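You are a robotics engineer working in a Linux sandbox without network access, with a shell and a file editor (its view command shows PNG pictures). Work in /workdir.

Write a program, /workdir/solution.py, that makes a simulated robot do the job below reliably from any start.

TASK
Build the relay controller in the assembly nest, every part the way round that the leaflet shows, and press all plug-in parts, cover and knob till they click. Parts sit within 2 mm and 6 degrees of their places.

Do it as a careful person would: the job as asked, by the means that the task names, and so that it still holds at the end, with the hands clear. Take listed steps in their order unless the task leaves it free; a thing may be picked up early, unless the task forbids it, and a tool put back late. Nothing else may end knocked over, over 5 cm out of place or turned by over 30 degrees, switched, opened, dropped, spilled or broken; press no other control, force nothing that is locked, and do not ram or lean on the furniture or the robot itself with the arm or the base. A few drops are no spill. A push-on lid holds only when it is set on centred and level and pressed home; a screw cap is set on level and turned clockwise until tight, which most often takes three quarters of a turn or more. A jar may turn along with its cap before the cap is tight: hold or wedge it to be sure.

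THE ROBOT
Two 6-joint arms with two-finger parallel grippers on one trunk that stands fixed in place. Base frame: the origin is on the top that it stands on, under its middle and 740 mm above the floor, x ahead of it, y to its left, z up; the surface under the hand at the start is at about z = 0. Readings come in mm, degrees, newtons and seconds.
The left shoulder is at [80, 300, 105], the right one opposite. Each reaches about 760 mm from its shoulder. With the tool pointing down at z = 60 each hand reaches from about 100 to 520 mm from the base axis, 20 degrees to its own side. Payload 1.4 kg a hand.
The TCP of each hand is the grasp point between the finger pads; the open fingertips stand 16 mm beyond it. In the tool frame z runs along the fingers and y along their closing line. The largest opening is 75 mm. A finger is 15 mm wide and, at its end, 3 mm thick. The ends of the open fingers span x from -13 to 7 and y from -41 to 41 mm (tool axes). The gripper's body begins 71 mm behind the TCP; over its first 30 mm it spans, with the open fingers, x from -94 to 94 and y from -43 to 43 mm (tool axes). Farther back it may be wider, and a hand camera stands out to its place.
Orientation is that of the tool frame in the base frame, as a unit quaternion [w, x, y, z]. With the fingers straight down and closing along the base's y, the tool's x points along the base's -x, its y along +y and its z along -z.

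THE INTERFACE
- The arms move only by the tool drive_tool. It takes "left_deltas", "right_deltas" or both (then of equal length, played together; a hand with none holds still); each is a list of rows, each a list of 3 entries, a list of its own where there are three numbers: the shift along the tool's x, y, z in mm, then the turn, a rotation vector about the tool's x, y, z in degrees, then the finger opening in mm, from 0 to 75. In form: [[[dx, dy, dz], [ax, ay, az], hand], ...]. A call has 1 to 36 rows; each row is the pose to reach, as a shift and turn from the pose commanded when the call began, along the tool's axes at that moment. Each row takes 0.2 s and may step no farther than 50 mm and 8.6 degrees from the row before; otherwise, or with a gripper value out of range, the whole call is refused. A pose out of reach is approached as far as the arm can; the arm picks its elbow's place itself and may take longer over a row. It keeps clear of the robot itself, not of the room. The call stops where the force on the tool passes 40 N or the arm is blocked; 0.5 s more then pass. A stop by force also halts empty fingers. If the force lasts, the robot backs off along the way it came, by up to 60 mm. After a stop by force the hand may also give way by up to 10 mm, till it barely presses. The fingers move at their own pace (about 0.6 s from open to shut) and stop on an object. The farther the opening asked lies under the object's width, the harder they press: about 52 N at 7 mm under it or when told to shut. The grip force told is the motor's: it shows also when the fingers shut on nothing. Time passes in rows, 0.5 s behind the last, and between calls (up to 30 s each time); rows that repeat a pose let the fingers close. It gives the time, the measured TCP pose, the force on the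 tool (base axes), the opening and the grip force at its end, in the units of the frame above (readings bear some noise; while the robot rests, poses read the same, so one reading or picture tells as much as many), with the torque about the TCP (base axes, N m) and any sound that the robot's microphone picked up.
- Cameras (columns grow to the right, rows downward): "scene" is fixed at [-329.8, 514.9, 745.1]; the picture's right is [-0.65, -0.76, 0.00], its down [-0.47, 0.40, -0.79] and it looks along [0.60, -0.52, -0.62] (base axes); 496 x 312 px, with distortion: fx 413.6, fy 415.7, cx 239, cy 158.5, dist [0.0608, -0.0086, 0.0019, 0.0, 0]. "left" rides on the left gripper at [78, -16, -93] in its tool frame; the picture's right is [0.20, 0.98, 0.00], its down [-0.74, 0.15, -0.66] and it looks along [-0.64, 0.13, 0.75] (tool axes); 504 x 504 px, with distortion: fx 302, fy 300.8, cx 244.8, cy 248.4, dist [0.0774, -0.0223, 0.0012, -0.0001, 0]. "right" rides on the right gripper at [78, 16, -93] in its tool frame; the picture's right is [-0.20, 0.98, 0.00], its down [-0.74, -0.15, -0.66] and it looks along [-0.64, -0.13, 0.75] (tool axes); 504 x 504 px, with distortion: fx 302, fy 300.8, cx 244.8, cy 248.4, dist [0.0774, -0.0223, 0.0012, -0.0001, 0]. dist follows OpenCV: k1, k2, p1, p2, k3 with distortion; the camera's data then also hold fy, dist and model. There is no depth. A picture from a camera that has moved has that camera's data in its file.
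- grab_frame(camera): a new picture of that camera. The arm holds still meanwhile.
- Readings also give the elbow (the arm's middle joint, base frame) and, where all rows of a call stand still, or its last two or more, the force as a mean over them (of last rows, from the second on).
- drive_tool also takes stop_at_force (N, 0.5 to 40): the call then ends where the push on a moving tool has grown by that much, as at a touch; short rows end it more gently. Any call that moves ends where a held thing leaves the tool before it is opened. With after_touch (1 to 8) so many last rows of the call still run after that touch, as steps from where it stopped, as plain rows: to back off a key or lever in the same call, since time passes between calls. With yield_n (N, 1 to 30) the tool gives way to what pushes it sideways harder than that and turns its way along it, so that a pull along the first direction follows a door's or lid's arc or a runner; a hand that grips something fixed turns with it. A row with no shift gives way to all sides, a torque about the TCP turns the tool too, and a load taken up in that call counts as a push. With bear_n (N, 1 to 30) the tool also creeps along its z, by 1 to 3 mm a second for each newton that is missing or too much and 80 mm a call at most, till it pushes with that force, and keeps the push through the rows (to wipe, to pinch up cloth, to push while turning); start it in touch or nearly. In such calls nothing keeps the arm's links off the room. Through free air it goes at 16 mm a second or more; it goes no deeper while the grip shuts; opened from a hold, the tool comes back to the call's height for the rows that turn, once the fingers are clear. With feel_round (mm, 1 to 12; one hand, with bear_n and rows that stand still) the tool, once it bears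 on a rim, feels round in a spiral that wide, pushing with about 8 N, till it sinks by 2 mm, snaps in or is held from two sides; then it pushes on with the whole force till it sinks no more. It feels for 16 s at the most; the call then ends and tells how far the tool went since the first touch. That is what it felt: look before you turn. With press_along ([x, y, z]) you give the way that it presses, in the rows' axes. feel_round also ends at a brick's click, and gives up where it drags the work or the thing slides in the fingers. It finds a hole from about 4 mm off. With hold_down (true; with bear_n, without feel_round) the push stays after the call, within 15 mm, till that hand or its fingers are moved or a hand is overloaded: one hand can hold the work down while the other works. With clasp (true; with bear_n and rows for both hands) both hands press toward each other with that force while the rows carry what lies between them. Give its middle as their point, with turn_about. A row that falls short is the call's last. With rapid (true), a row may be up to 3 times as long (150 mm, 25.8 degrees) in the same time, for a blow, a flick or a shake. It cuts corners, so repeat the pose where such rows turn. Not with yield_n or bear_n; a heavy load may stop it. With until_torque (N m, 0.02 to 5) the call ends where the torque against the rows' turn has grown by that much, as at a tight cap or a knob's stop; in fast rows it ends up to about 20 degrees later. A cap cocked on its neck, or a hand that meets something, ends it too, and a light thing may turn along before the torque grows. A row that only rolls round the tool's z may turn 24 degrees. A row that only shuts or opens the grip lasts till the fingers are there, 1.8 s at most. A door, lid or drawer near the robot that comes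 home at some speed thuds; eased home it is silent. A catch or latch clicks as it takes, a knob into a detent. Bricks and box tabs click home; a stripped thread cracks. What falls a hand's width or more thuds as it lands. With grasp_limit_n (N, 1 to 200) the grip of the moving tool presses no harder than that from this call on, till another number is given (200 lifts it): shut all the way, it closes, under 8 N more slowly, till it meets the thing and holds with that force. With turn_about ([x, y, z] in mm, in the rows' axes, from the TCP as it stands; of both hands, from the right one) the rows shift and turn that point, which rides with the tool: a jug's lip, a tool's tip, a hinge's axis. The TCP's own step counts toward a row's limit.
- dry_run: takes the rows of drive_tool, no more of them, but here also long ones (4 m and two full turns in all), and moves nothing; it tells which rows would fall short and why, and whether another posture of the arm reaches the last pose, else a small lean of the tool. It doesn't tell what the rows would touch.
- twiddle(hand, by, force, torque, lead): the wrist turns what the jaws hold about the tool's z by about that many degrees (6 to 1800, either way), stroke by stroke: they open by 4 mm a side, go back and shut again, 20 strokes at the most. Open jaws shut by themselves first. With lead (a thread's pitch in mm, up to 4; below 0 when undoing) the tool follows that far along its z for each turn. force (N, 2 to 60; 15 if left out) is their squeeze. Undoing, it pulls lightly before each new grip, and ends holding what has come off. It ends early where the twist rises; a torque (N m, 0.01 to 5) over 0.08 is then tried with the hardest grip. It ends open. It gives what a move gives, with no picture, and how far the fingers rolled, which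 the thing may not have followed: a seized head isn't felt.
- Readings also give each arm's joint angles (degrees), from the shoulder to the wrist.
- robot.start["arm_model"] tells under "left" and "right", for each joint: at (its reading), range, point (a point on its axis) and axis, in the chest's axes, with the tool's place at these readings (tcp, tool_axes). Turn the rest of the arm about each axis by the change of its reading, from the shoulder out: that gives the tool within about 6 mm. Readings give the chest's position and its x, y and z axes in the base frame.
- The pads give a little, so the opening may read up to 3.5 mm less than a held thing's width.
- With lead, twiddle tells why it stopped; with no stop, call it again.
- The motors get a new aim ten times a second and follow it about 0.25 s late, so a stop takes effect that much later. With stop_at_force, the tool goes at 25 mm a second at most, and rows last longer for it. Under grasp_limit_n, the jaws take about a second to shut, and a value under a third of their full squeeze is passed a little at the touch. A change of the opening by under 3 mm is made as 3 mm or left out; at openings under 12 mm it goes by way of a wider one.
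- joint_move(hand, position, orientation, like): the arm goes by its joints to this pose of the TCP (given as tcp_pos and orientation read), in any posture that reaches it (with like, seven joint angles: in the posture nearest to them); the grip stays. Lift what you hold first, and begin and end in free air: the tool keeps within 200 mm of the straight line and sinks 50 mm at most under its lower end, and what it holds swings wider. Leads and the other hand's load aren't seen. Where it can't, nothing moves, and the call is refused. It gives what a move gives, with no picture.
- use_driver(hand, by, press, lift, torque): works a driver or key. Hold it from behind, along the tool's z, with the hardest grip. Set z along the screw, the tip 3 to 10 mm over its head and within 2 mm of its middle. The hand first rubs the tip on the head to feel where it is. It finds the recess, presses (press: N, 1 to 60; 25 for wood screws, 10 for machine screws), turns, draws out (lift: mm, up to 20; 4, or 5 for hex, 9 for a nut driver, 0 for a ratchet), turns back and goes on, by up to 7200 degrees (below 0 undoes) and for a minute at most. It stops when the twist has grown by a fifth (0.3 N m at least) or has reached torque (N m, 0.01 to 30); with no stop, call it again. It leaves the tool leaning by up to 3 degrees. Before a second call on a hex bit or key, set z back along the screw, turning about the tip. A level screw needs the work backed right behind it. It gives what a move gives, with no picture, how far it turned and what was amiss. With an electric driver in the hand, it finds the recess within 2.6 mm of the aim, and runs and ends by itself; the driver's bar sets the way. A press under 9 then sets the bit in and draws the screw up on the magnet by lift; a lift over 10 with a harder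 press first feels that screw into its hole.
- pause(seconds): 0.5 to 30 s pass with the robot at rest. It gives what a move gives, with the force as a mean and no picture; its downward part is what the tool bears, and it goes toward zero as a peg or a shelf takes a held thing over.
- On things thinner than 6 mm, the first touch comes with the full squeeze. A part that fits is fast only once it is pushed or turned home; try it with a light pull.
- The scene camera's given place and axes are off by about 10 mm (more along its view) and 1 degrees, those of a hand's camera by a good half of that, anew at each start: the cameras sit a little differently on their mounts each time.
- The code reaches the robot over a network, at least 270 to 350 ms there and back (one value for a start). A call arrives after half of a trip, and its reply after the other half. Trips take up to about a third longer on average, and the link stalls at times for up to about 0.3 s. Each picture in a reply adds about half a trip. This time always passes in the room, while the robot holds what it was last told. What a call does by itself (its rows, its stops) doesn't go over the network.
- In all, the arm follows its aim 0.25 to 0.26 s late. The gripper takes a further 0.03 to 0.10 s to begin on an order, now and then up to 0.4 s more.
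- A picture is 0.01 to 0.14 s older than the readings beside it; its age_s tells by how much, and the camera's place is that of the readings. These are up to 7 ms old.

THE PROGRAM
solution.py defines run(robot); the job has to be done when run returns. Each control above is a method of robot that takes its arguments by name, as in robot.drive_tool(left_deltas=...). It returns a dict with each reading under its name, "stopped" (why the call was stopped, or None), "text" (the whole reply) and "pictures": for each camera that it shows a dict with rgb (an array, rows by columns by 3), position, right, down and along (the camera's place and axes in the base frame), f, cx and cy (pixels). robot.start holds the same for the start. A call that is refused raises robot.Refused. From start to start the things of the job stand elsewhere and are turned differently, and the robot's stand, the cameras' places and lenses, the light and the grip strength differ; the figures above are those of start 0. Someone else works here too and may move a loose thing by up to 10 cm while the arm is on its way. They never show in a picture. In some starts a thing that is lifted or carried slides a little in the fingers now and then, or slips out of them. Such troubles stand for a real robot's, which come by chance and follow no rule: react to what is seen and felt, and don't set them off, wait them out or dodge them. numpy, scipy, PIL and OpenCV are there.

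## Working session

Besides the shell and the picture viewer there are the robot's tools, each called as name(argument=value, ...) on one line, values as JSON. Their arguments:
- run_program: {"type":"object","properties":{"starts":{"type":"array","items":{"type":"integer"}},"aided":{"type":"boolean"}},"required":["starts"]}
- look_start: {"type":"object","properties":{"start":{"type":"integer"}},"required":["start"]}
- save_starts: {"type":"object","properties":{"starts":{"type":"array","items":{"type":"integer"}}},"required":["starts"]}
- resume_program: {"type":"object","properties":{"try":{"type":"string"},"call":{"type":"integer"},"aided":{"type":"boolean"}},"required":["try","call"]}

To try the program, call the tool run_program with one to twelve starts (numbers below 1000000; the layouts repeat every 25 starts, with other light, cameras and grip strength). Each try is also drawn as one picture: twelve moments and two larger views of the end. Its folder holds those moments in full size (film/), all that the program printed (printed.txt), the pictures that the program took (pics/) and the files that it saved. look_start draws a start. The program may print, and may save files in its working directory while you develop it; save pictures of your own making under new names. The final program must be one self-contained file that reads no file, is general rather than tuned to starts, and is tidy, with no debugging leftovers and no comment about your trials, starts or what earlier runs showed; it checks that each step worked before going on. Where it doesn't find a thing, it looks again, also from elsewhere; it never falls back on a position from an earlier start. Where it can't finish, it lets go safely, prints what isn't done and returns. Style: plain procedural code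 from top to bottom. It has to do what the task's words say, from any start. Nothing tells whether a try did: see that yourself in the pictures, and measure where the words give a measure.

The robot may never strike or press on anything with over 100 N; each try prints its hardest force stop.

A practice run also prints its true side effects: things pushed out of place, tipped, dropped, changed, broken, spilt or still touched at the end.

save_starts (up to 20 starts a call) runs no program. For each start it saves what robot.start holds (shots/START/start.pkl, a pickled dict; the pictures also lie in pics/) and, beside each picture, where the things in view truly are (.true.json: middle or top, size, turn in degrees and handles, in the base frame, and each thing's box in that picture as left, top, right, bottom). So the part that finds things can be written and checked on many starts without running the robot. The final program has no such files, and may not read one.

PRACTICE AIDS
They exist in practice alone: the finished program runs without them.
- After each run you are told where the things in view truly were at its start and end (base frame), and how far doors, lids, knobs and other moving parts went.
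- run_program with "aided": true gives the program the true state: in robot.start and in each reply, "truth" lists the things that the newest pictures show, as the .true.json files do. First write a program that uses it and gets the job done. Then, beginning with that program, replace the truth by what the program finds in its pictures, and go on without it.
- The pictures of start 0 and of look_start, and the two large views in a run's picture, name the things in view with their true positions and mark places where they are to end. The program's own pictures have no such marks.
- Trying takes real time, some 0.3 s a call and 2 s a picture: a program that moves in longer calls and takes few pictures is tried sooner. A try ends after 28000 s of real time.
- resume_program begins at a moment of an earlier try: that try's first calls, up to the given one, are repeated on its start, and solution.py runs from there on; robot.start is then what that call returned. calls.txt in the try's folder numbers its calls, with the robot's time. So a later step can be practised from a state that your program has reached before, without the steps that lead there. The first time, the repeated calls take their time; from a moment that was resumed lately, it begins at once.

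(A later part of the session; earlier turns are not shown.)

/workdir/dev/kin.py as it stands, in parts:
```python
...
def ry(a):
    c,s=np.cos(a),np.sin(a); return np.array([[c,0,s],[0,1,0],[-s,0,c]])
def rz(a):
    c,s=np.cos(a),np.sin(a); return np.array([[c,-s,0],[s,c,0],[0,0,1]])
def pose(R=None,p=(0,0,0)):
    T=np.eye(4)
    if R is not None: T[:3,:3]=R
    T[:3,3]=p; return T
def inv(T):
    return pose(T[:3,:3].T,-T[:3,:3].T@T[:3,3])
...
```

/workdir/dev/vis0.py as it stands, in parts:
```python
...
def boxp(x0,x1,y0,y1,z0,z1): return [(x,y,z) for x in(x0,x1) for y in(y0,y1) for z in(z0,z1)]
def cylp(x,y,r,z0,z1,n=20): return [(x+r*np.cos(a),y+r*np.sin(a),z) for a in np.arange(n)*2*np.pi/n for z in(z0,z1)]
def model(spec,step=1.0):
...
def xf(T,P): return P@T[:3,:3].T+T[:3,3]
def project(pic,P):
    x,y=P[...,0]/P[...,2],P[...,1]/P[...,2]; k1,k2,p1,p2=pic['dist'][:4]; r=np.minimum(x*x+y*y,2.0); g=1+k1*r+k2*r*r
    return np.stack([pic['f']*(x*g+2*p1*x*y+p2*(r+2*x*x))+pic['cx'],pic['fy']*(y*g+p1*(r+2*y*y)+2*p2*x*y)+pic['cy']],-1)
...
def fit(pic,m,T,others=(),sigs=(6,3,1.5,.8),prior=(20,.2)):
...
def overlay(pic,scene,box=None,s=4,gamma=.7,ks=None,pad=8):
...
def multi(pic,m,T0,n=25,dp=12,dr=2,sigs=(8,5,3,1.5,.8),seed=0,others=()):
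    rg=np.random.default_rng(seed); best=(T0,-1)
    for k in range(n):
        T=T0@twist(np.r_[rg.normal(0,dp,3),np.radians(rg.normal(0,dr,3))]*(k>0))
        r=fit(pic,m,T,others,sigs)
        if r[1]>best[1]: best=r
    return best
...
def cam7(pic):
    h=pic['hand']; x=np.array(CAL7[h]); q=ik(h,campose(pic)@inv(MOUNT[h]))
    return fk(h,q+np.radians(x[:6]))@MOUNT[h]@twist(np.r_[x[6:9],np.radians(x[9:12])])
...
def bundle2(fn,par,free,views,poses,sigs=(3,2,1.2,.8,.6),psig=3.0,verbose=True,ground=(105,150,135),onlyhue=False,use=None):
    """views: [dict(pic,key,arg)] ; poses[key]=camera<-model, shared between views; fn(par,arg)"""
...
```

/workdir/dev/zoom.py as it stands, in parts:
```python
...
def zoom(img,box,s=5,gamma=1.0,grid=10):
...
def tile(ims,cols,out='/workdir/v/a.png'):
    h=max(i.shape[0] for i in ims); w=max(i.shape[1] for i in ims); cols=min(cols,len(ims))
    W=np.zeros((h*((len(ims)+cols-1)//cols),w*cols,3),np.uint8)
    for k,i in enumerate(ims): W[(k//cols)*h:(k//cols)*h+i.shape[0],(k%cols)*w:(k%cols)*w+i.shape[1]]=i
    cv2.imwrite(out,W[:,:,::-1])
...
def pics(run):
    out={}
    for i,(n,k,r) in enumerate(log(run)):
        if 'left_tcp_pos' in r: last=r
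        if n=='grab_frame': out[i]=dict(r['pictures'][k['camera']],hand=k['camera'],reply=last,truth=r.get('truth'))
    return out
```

View /workdir/v/a.png

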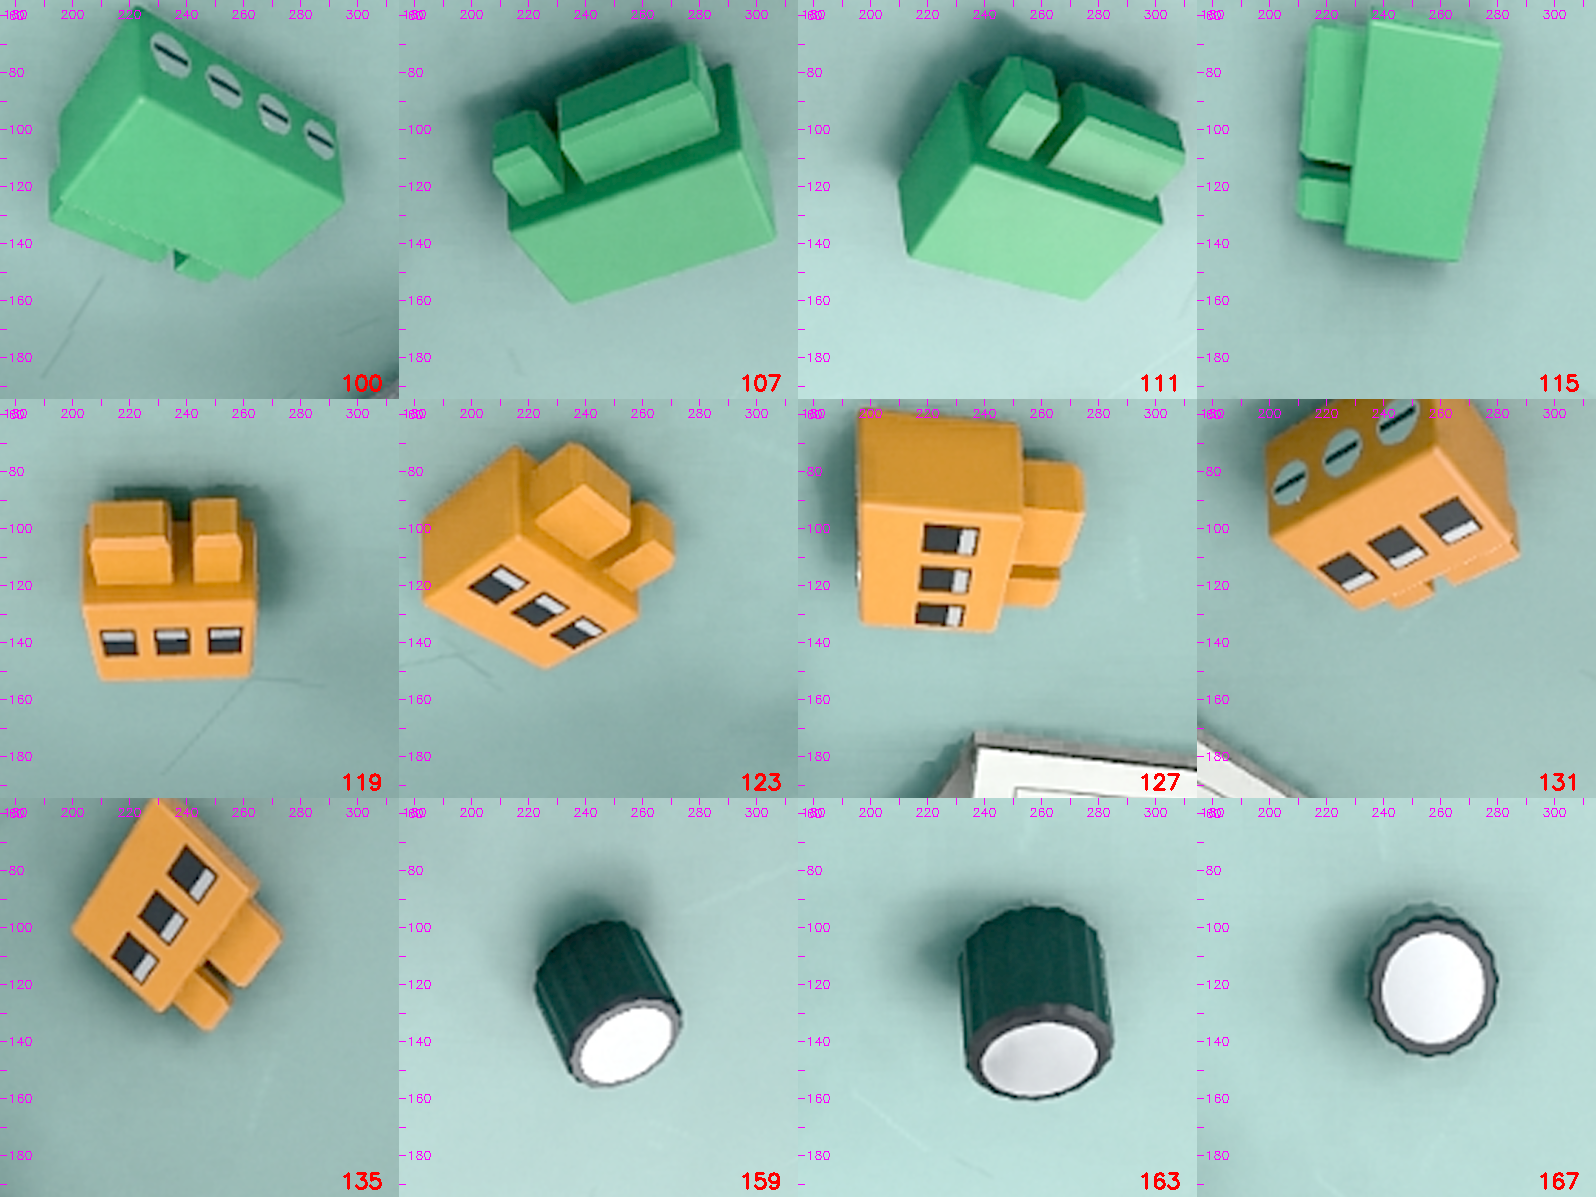

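View /workdir/v/b.png

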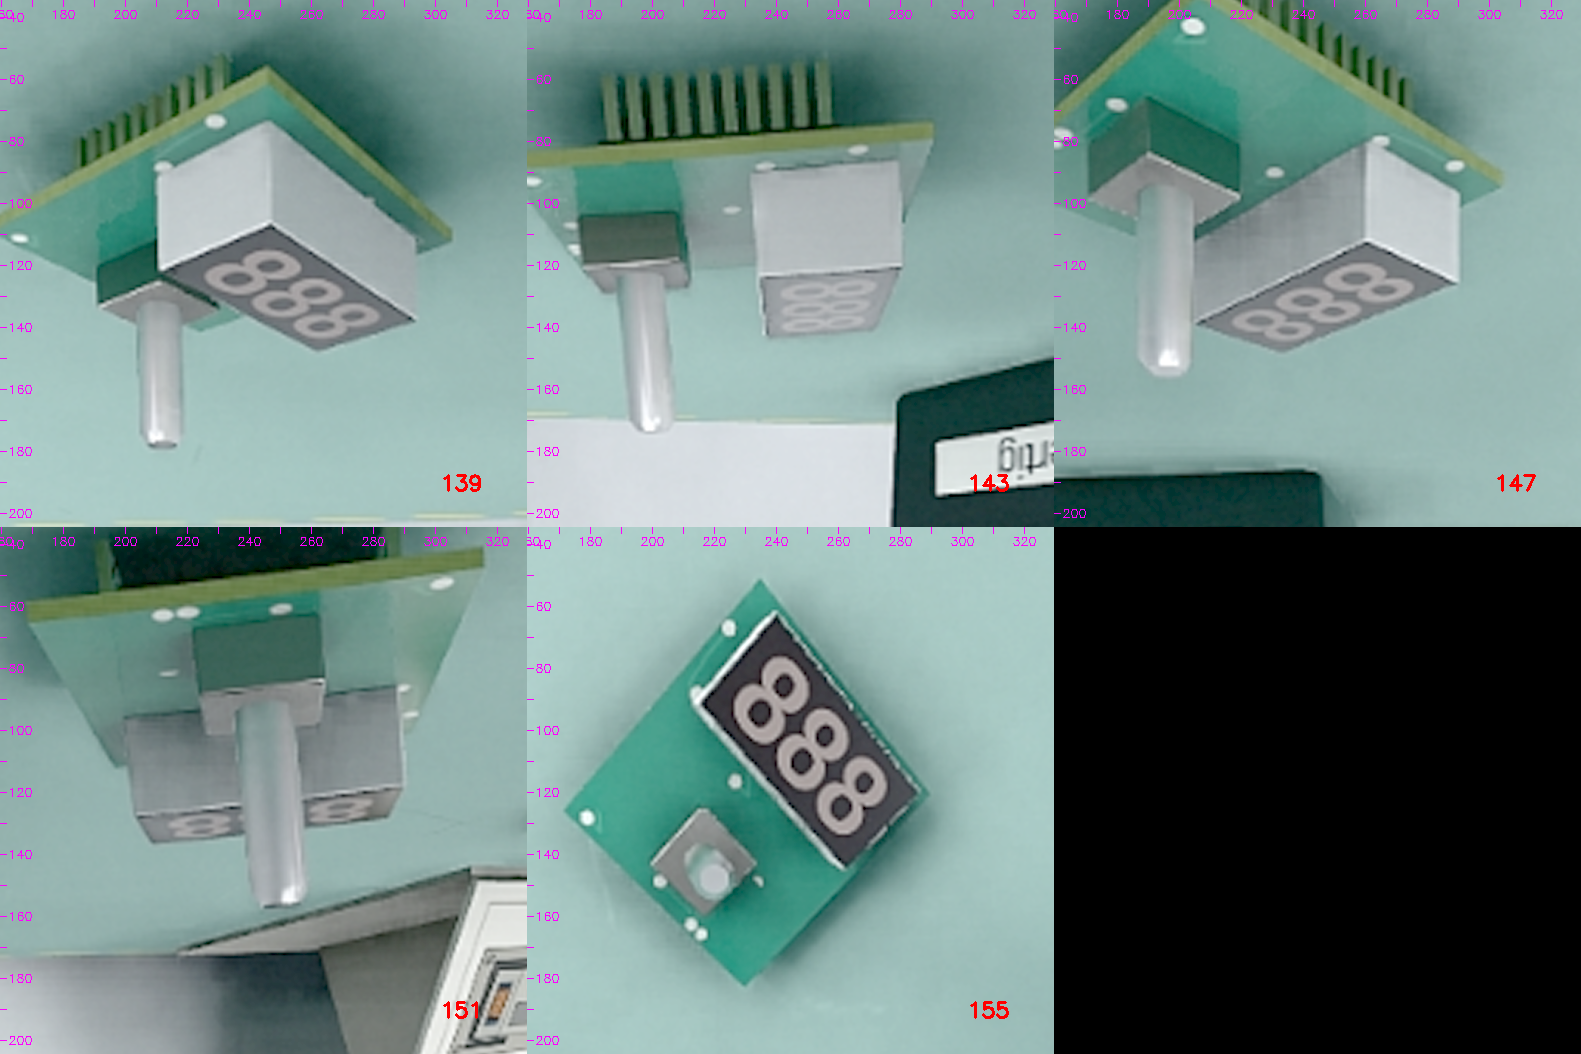

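```bash
cd /workdir/dev; cat > m_small.py <<'E'
from vis0 import *
STEEL=(175,185,185)
def prong(x,y,a,b,z1,ca,cb,cz): return boxp(x-a,x+a,y-b,y+b,cz,z1)+boxp(x-a+ca,x+a-ca,y-b+cb,y+b-cb,0,0)
def relay(p,col=(225,200,25)):
    S=[(boxp(-p['a'],p['a'],-p['b'],p['b'],p['z0'],p['z1']),col)]
    S+=[(prong(0,p[k],p['pa'],p['pb'],p['z0']+.1,1,.4,1.5),STEEL) for k in('y1','y2','y3')]
    S.append((boxp(-p['sa'],p['sa'],p['s0'],p['s1'],p['z1']-.1,p['z1']+.05),(215,220,225)))
    return S
RP=dict(a=6.5,b=14.5,z0=8,z1=30,y1=-10,y2=3,y3=10,pa=3.5,pb=.7,sa=6,s0=-13.5,s1=-8)
def fuse(p,col=(175,25,20)):
    return [(boxp(-p['a'],p['a'],-p['b'],p['b'],p['z0'],p['z1']),col)]+[(prong(0,s*p['y'],p['pa'],p['pb'],p['z0']+.1,1,.4,1.5),STEEL) for s in(-1,1)]
UP=dict(a=5,b=16,z0=7,z1=27,y=10,pa=2.5,pb=.7)
def plug(p,arg):
    col,n=arg
    S=[(boxp(-p['a'],p['a'],-p['b'],p['b'],p['z0'],p['z1']),col)]
    S+=[(prong(0,(p[i]+p[j])/2,p['pa'],(p[j]-p[i])/2,p['z0']+.1,p['ca'],p['cb'],p['cz']),col) for i,j in(('y0','y1'),('y2','y3'))]
    for k in range(n):
        y=(k-(n-1)/2)*p['wp']; S.append((boxp(p['a']-.1,p['a']+.05,y-p['wb'],y+p['wb'],p['w0'],p['w1']),(25,28,30)))
        S.append((cylp(0,y,p['sr'],p['z1']-.1,p['z1']+.2,10),STEEL))
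    return S
OP=dict(a=6.5,b=12,z0=9,z1=27,pa=3.5,y0=-10,y1=-4,y2=-.5,y3=10,ca=1,cb=.5,cz=2,wp=7.5,wb=2.4,w0=16.5,w1=20.5,sr=2.6)
GP=dict(OP,b=15.5,y0=-13.5,y1=-7,y2=-3.5,y3=13.5)
def display(p,arg=None):
    S=[(boxp(-p['a'],p['a'],-p['b'],p['b'],p['z0'],p['z1']),(25,125,90)),(boxp(-p['da'],p['da'],p['d0'],p['d1'],p['z1'],p['dz']),(190,192,198)),
       (boxp(-p['da']+.2,p['da']-.2,p['d0']+.2,p['d1']-.2,p['dz']-.1,p['dz']+.05),(45,42,50)),
       (boxp(-p['ea'],p['ea'],p['ey']-p['ea'],p['ey']+p['ea'],p['z1'],p['ez']),(70,90,80)),(cylp(0,p['ey'],p['r'],p['ez'],p['sz'],12),(175,180,185))]
    S+=[(boxp(s*p['px']-.5,s*p['px']+.5,-p['pb'],p['pb'],0,p['z0']),(45,70,30)) for s in(-1,1)]
    return S
DP=dict(a=20,b=22,z0=8,z1=9.6,da=17,d0=5,d1=20,dz=21,ea=6,ey=-12,ez=15.5,r=3,sz=35,px=14,pb=12)
def knob(p,arg=None): return [(cylp(0,0,p['r'],0,p['h'],20),(18,28,30)),(cylp(0,0,p['ri'],p['h']-.1,p['h']+.1,20),(220,220,225))]
KP=dict(r=9.8,h=16,ri=7.8)
def search(pic,m,centre,Rs,h):
    best=(None,-1); C=cam7(pic)
    for R in Rs:
        for dp in [(0,0,0)]:
            W=pose(R,np.array(centre)-R@[0,0,h/2]+dp); T,q=fit(pic,m,inv(C)@W,sigs=(12,8,5,3,1.5,.8))
            if q>best[1]: best=(C@T,q)
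    return best
if __name__=='__main__':
    from zoom import *; import pickle,sys
    np.set_printoptions(precision=2,suppress=True,linewidth=200)
    P=pics(8); lie=[rz(np.radians(a))@ry(s*np.pi/2) for a in range(0,360,15) for s in(-1,1)]; st=[rz(np.radians(a)) for a in range(0,360,15)]
    out={}; ims=[]
    for name,fn,par,arg,groups,fixed in (
        ('relay',relay,RP,(225,200,25),[((393,7,7),lie,30,(52,48,56,60,64)),((411,-112,7),lie,30,(68,72,76,80))],('b','z1')),
        ('fuse',fuse,UP,(175,25,20),[((311,-173,23),st,27,(88,84,92,96))],('b','z1')),
        ('orange',plug,OP,((220,130,25),3),[((461,-321,7),lie,27,(119,123,127,131,135))],('b','z1')),
        ('green',plug,GP,((55,185,105),4),[((175,-241,7),lie,27,(107,100,111,115))],('b','z1','wp','wb','w0','w1')),
        ('display',display,DP,None,[((401,-479,18),st,35,(155,139,143,147,151))],('b','z0')),
        ('knob',knob,KP,None,[((128,-157,8),st[:1],16,(163,159,167))],('h',))):
        m=model(fn(par,arg),.5); V=[]; poses={}
        for c,Rs,h,ids in groups:
            W,q=search(P[ids[0]],m,c,Rs,h); print(name,q,xf(W,np.array([0,0,h/2])),'x',W[:3,0],'z',W[:3,2])
            for i in ids:
                poses[i],q=multi(P[i],m,inv(cam7(P[i]))@W,12,2,2); V.append(dict(pic=P[i],key=i,arg=arg))
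        par=bundle2(fn,par,[k for k in par if k not in fixed],V,poses,psig=1.5,ground=(130,180,165)); out[name]=(par,poses)
        ims+=[overlay(v['pic'],[(model(fn(par,arg),.5),poses[v['key']])],s=395,gamma=.7) for v in V[:2]]
    pickle.dump(out,open('small.pkl','wb')); tile(ims,4)
E
python3 m_small.py
```

```text
relay 0.6795439249136872 [400.16  12.25   5.86] x [-0.06 -0.05  1.  ] z [-0.82 -0.57 -0.08]
relay 0.7152361434367089 [ 400.35 -108.58   10.82] x [-0.05  0.14 -0.99] z [ 0.94  0.33 -0.  ]
a=6.17(0.03) z0=6.04(0.06) y1=-9.19(0.11) y2=2.26(0.11) y3=8.61(0.09) pa=2.06(0.11) pb=0.28(0.07) sa=6.95(0.14) s0=-13.16(0.09) s1=-11.24(0.10)
q [[0.64, 0.65, 0.65, 0.73, 0.65, 0.69, 0.64, 0.61, 0.55], [0.26, 0.24, 0.36, 0.25, 0.32, 0.24, 0.23, 0.3, 0.24]]
fuse 0.8084220605009425 [ 312.22 -172.34   22.75] x [ 0.97 -0.19 -0.17] z [0.19 0.11 0.98]
a=4.70(0.03) z0=5.67(0.12) y=10.30(0.09) pa=3.05(0.13) pb=0.45(0.08)
q [[0.71, 0.76, 0.68, 0.67], [0.26, 0.33, 0.34, 0.28]]
orange 0.863028440798604 [ 459.32 -330.04    2.26] x [0.   0.03 1.  ] z [ 0.21 -0.98  0.03]
a=6.53(0.03) z0=8.13(0.05) pa=3.10(0.05) y0=-10.04(0.09) y1=-3.70(0.09) y2=-0.63(0.08) y3=9.74(0.07) ca=0.62(0.08) cb=0.43(0.11) cz=0.84(0.16) wp=7.72(0.04) wb=2.60(0.03) w0=15.38(0.05) w1=19.91(0.05) sr=2.80(0.11)
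q [[0.72, 0.78, 0.76, 0.73, 0.78], [0.38, 0.33, 0.34, 0.36, 0.25]]
green 0.7168121914311341 [ 170.21 -241.66    8.4 ] x [-0.01  0.01 -1.  ] z [0.13 0.99 0.01]
a=6.24(0.05) z0=8.31(0.05) pa=2.78(0.07) y0=-13.23(0.09) y1=-6.89(0.09) y2=-3.94(0.10) y3=13.53(0.08) ca=0.59(0.08) cb=0.83(0.08) cz=1.62(0.22) sr=1.13(0.11)
q [[0.69, 0.8, 0.72, 0.66], [0.29, 0.28, 0.25, 0.4]]
display 0.6879231957932528 [ 394.22 -483.86    6.24] x [ 0.62 -0.78 -0.1 ] z [ 0.07 -0.07  0.99]
a=20.40(0.06) z1=10.14(0.05) da=17.60(0.08) d0=3.32(0.06) d1=20.31(0.10) dz=21.18(0.07) ea=6.04(0.05) ey=-11.80(0.06) ez=15.58(0.07) r=2.65(0.04) sz=33.71(0.19) px=13.20(0.09) pb=14.86(0.16)
q [[0.8, 0.4, 0.31, 0.33, 0.37], [0.24, 0.4, 0.39, 0.41, 0.38]]
knob 0.8440418807931802 [ 124.08 -152.28   10.35] x [ 1.  0. -0.] z [0.   0.02 1.  ]
r=10.39(0.09) ri=8.18(0.07)
q [[0.81, 0.86, 0.85], [0.35, 0.27, 0.3]]
```

View /workdir/v/a.png

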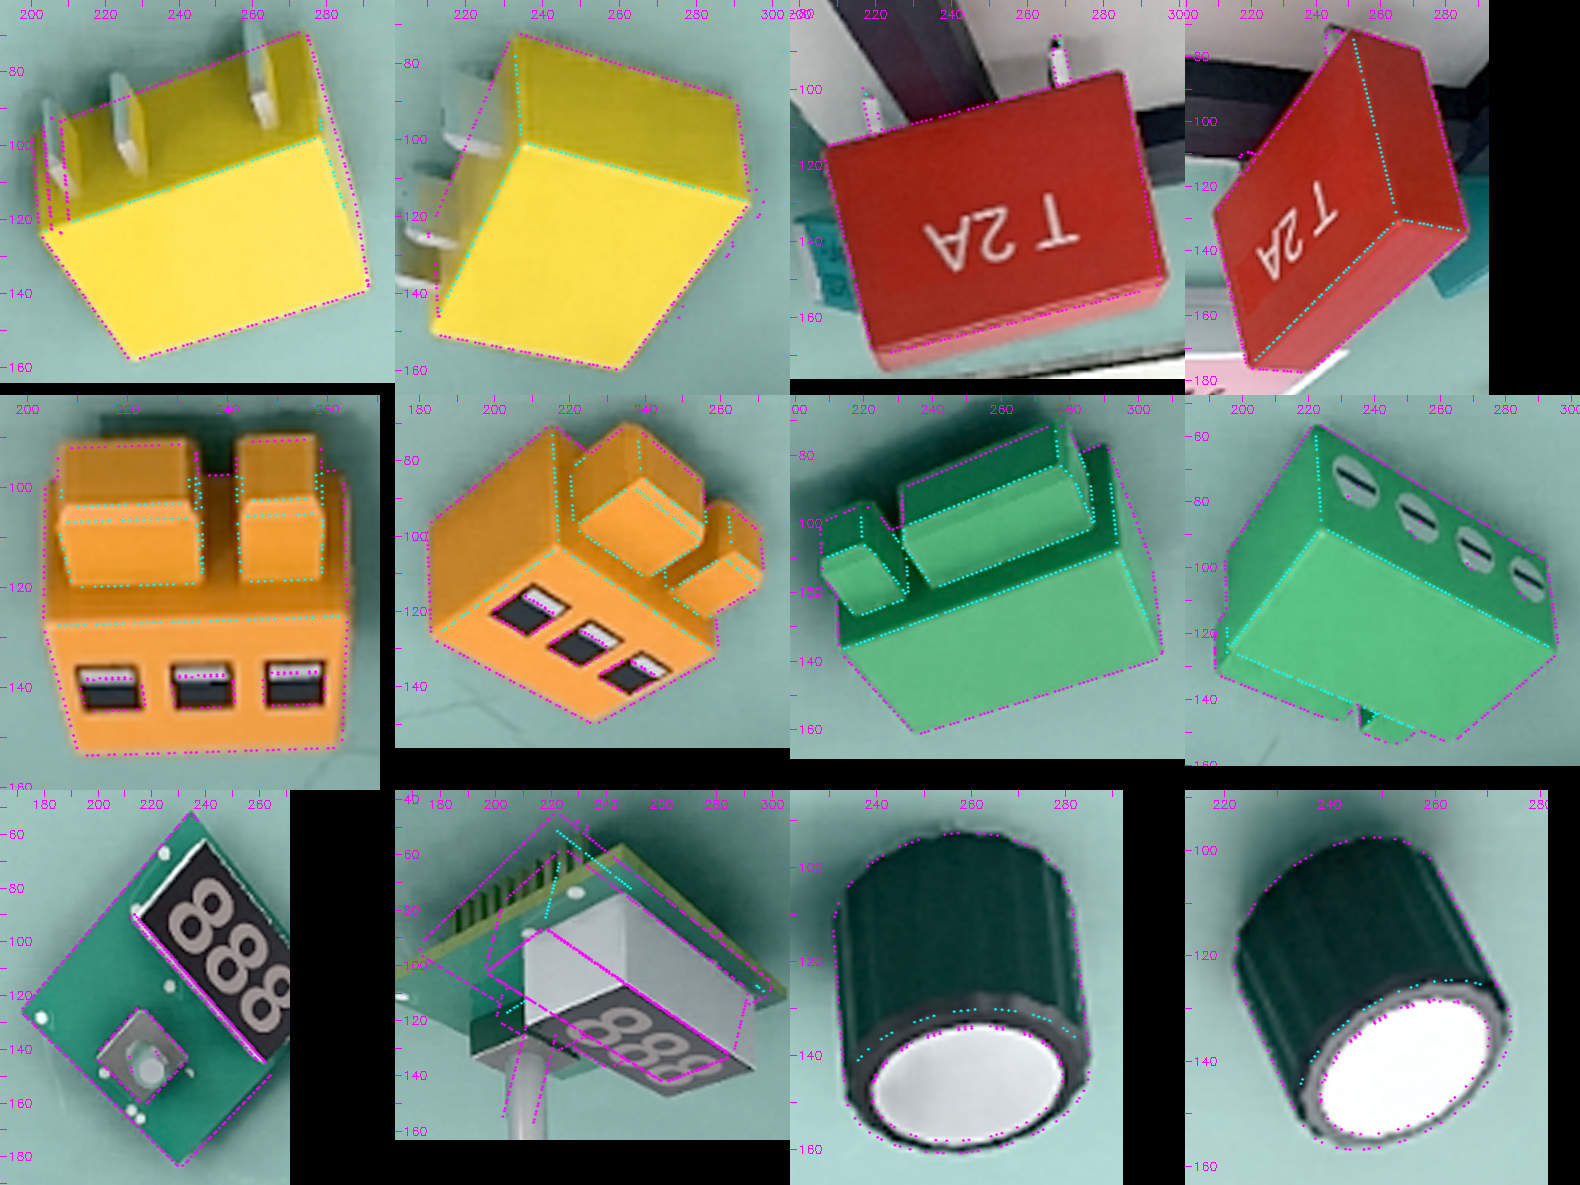

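```bash
cd /workdir/dev; cat > /tmp/a.py <<'E'
import sys; sys.path.insert(0,'/workdir/dev')
from m_small import *; from zoom import *; import pickle
np.set_printoptions(precision=2,suppress=True,linewidth=200)
P=pics(8); out=pickle.load(open('small.pkl','rb')); ims=[]
par,poses=out['relay']; V=[]; col=(225,200,25)
par=dict(RP,a=6.2,z0=6,pb=.5,pa=3)
for i in poses:
    best=None
    for R in ((rx(np.pi),) if i<66 else (np.eye(3),)):
        T=poses[i]@pose(p=(0,0,18))@pose(R)@pose(p=(0,0,-18))
    poses[i]=T; V.append(dict(pic=P[i],key=i,arg=col))
par=bundle2(relay,par,[k for k in par if k not in('b','z1')],V,poses,psig=1,sigs=(2,1.2,.8,.6),ground=(130,180,165)); out['relay']=par,poses
ims+=[overlay(v['pic'],[(model(relay(par,col),.5),poses[v['key']])],s=395,gamma=.7) for v in V[:2]+V[4:6]+V[7:8]]
par,poses=out['display']; par=dict(DP,d0=3.3,d1=20.3,da=17.5)
z=lambda p,o:np.array(p)/3.1+[160,35]-np.array(o)/3.1-.5
pts={139:([(-20,22,8),(20,22,8),(-17.5,20.3,21),(17.5,20.3,21),(-17.5,3.3,21),(0,-12,35)],[(267,67),(451,232),(272,224),(416,320),(158,272),(160,445)],(0,0)),
 143:([(20,22,8),(17.5,20.3,21),(17.5,3.3,21),(-17.5,3.3,21),(-17.5,20.3,21),(0,-12,35)],[(933,123),(901,267),(760,274),(765,337),(873,331),(653,428)],(527,0)),
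 147:([(20,22,8),(17.5,3.3,21),(17.5,20.3,21),(-17.5,3.3,21),(-17.5,20.3,21),(0,-12,35)],[(1501,172),(1368,241),(1458,284),(1198,323),(1280,352),(1166,370)],(1054,0)),
 151:([(20,-22,8),(-20,-22,8),(17.5,3.3,21),(-17.5,3.3,21),(-17.5,20.3,21),(0,-12,35)],[(483,549),(27,600),(403,786),(135,815),(152,843),(277,900)],(0,527))}
V=[dict(pic=P[155],key=155)]
for i,(X,u,o) in pts.items():
    best=None
    for s in(1,-1):
        Y=np.array(X,float)*[s,1,1]; T=pnp(P[i],Y,z(u,o)); e=np.abs(project(P[i],xf(T,Y))-z(u,o)).max()
        if best is None or e<best[0]: best=e,T
    print(i,best[0]); poses[i]=best[1]; V.append(dict(pic=P[i],key=i))
par=bundle2(display,par,[k for k in par if k not in('b','z0')],V,poses,psig=2,sigs=(4,3,2,1.2,.8,.6),ground=(130,180,165)); out['display']=par,poses
ims+=[overlay(v['pic'],[(model(display(par),.5),poses[v['key']])],s=395,gamma=.7) for v in V]
tile(ims,4); pickle.dump(out,open('small2.pkl','wb'))
ims=[zoom(P[i]['rgb'],[60,0,420,230],2.2,.4,20) for i in(172,176,180,184)]; P=pics(7)
ims+=[zoom(P[i]['rgb'],[60,0,420,230],2.2,.4,20) for i in(128,132)]
tile(ims,2,'/workdir/v/b.png')
E
python3 /tmp/a.py && echo ok
```

```text
a=6.21(0.02) z0=6.04(0.04) y1=-10.07(0.06) y2=3.08(0.05) y3=10.18(0.06) pa=3.59(0.05) pb=0.77(0.03) sa=6.24(0.07) s0=-13.51(1.00) s1=-8.01(1.00)
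q [[0.74, 0.8, 0.7, 0.68, 0.75, 0.69, 0.61, 0.51, 0.54], [0.25, 0.2, 0.27, 0.23, 0.22, 0.23, 0.28, 0.3, 0.33]]
139 3.172659720196009
143 2.9246604756569923
147 2.4101975645291986
151 4.122344285198835
a=20.13(0.04) z1=9.63(0.03) da=15.81(0.05) d0=3.07(0.04) d1=18.78(0.06) dz=20.28(0.05) ea=5.98(0.03) ey=-11.94(0.05) ez=15.22(0.05) r=2.39(0.03) sz=33.70(0.11) px=14.74(0.06) pb=10.47(0.06)
q [[0.79, 0.71, 0.64, 0.71, 0.6], [0.26, 0.26, 0.3, 0.28, 0.36]]
ok
```

View /workdir/v/a.png

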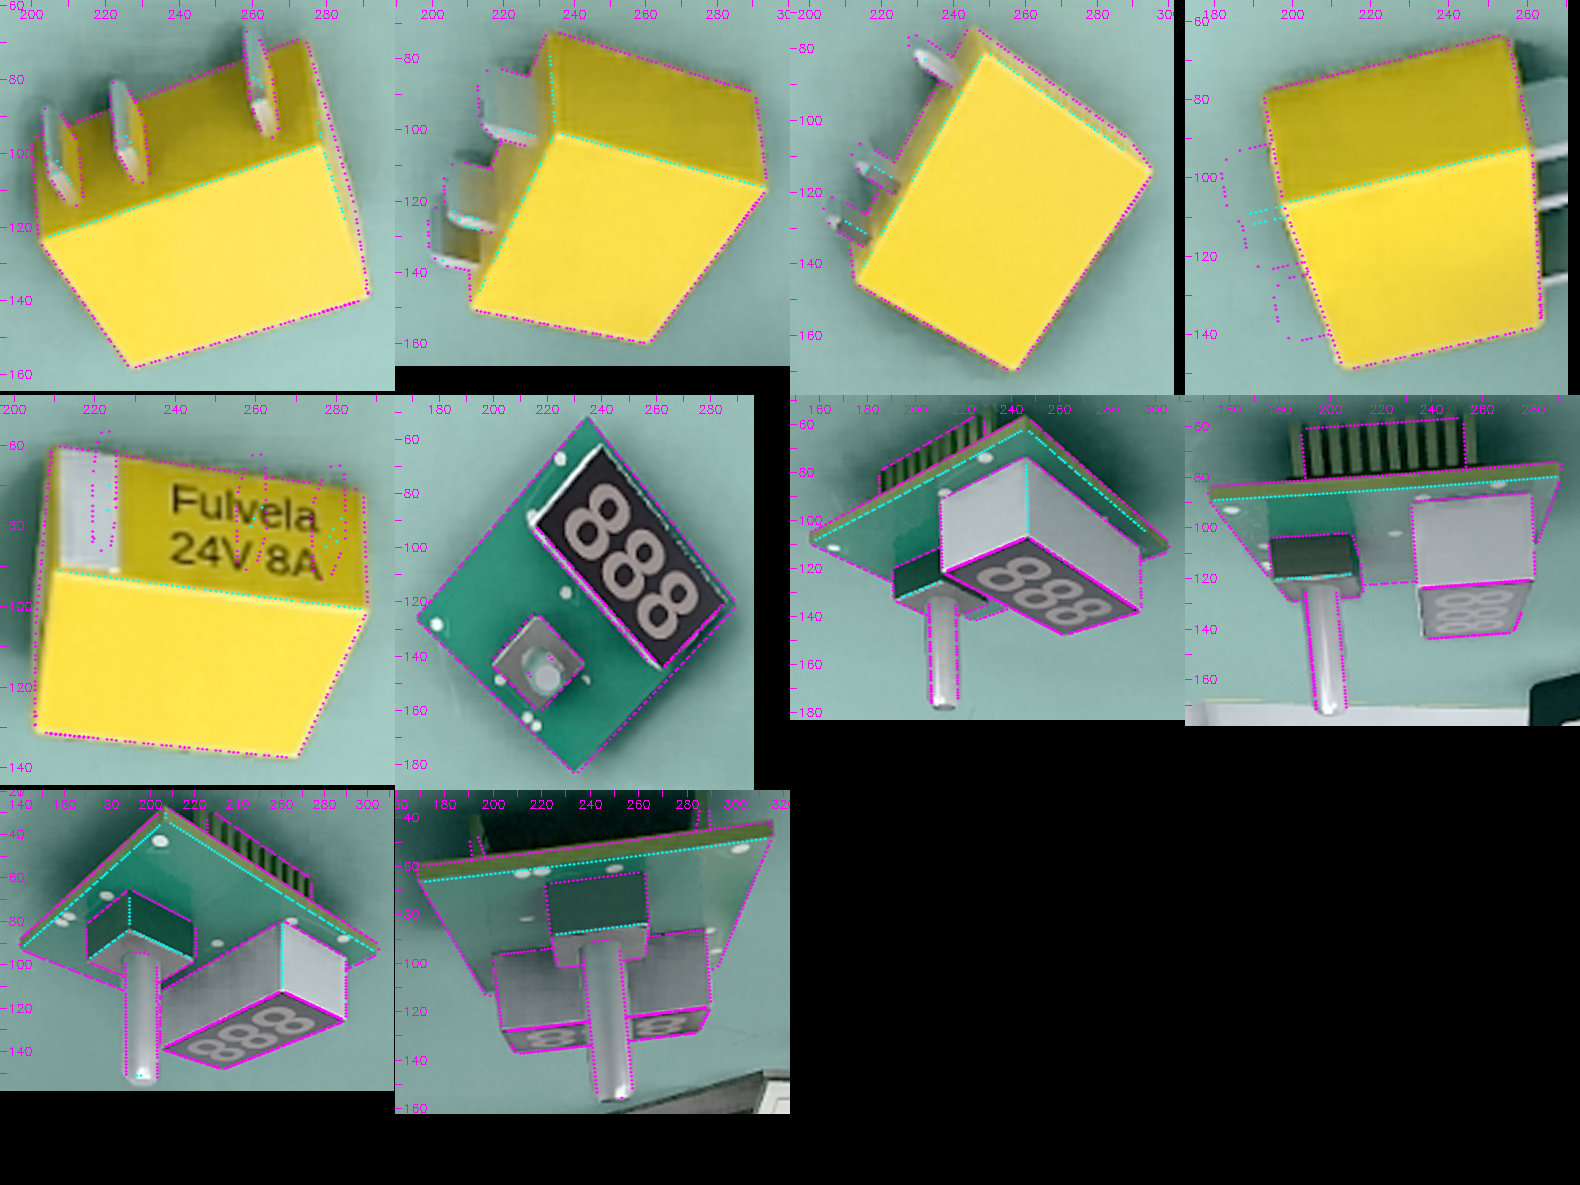

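View /workdir/v/b.png

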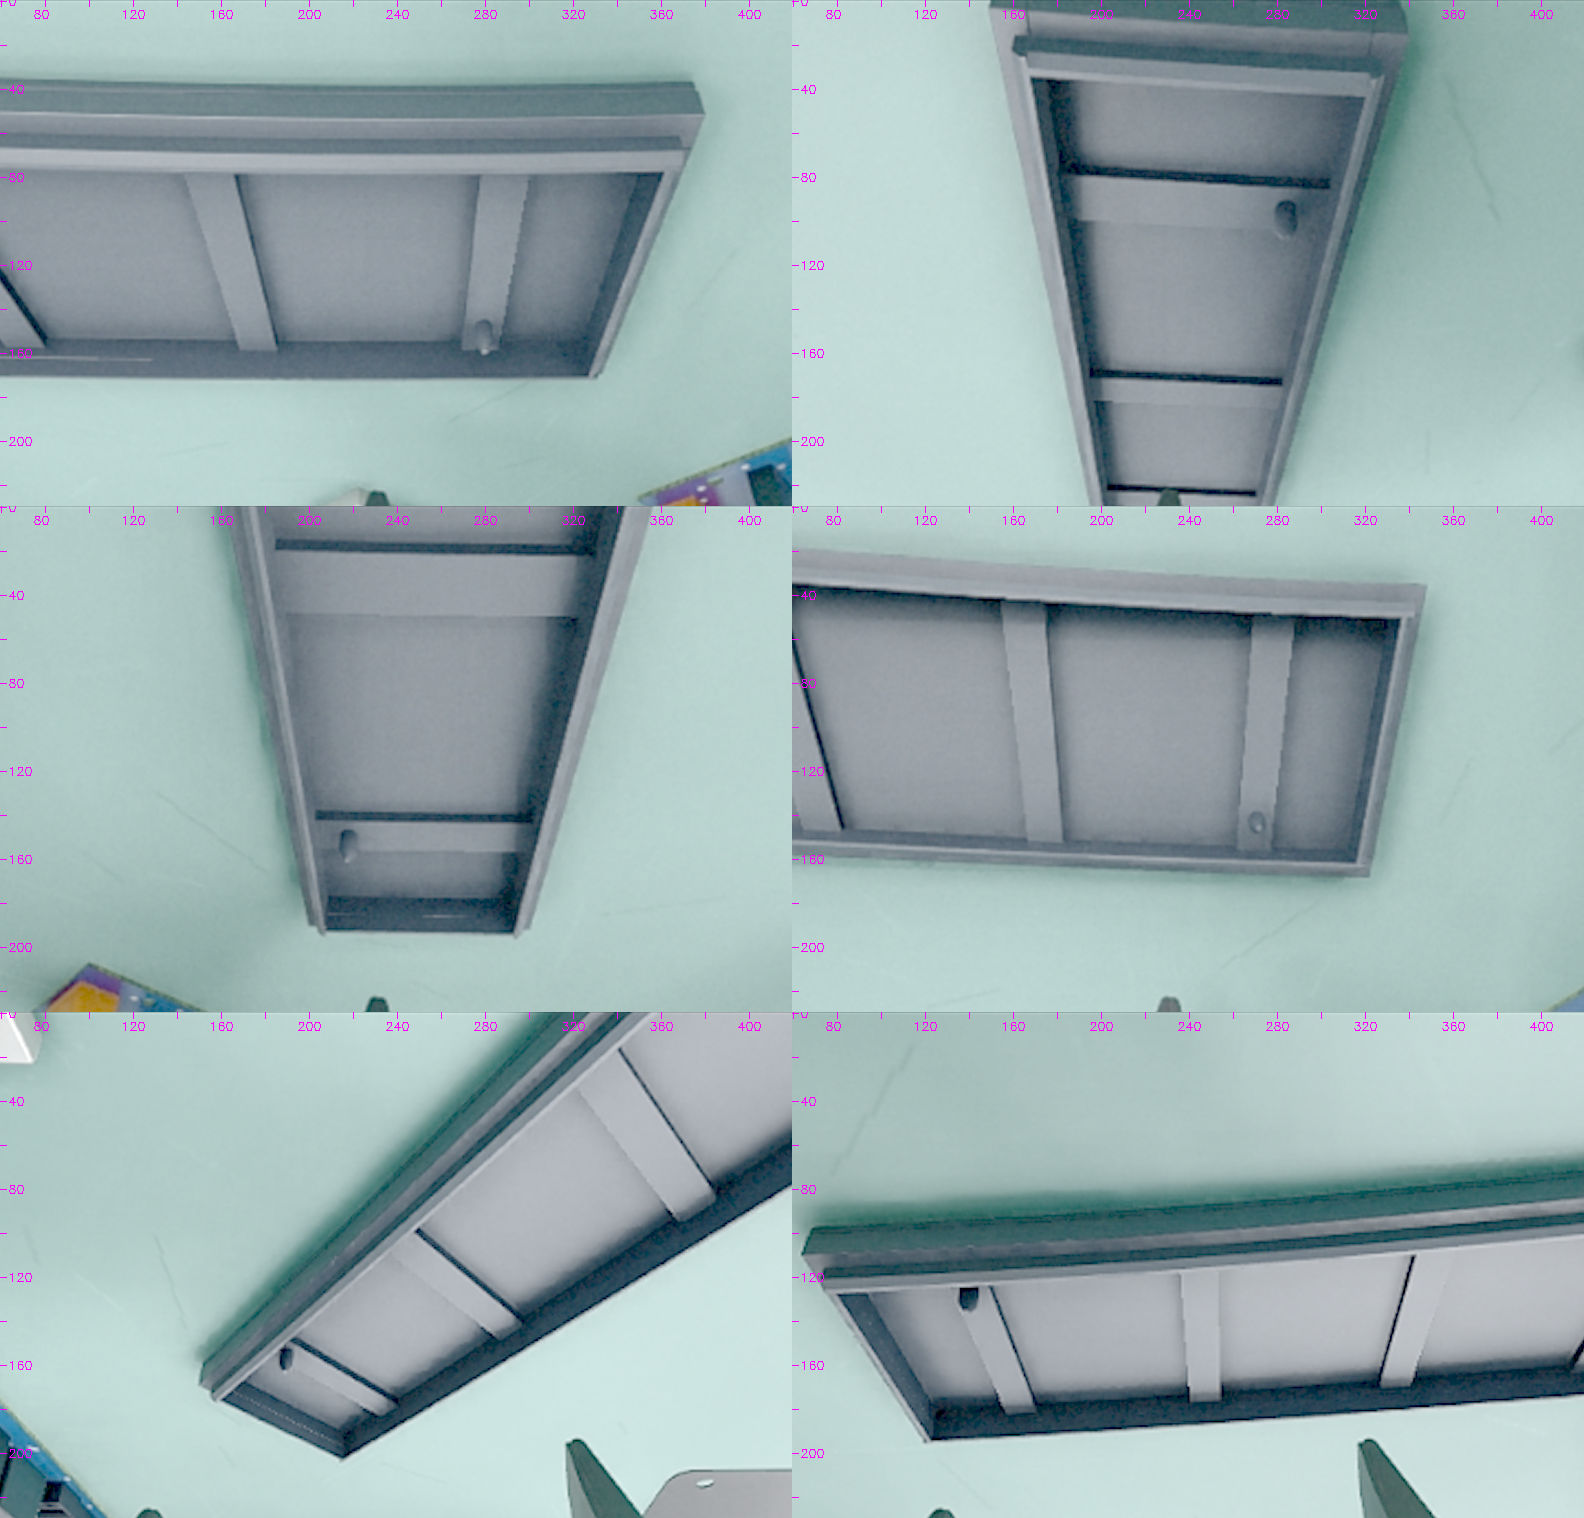

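```bash
cd /workdir/dev; cat > /tmp/a.py <<'E'
import sys; sys.path.insert(0,'/workdir/dev')
from vis0 import *; from zoom import *
P=pics(7)
tile([zoom(P[i]['rgb'],[0,0,504,240],1.58,.45,20) for i in(185,189,193,197,136,128)],2)
tile([zoom(P[i]['rgb'],[0,0,504,300],1.58,.9,20) for i in(201,205,209,213)],2,'/workdir/v/b.png')
E
python3 /tmp/a.py && echo ok
```

```text
ok
```

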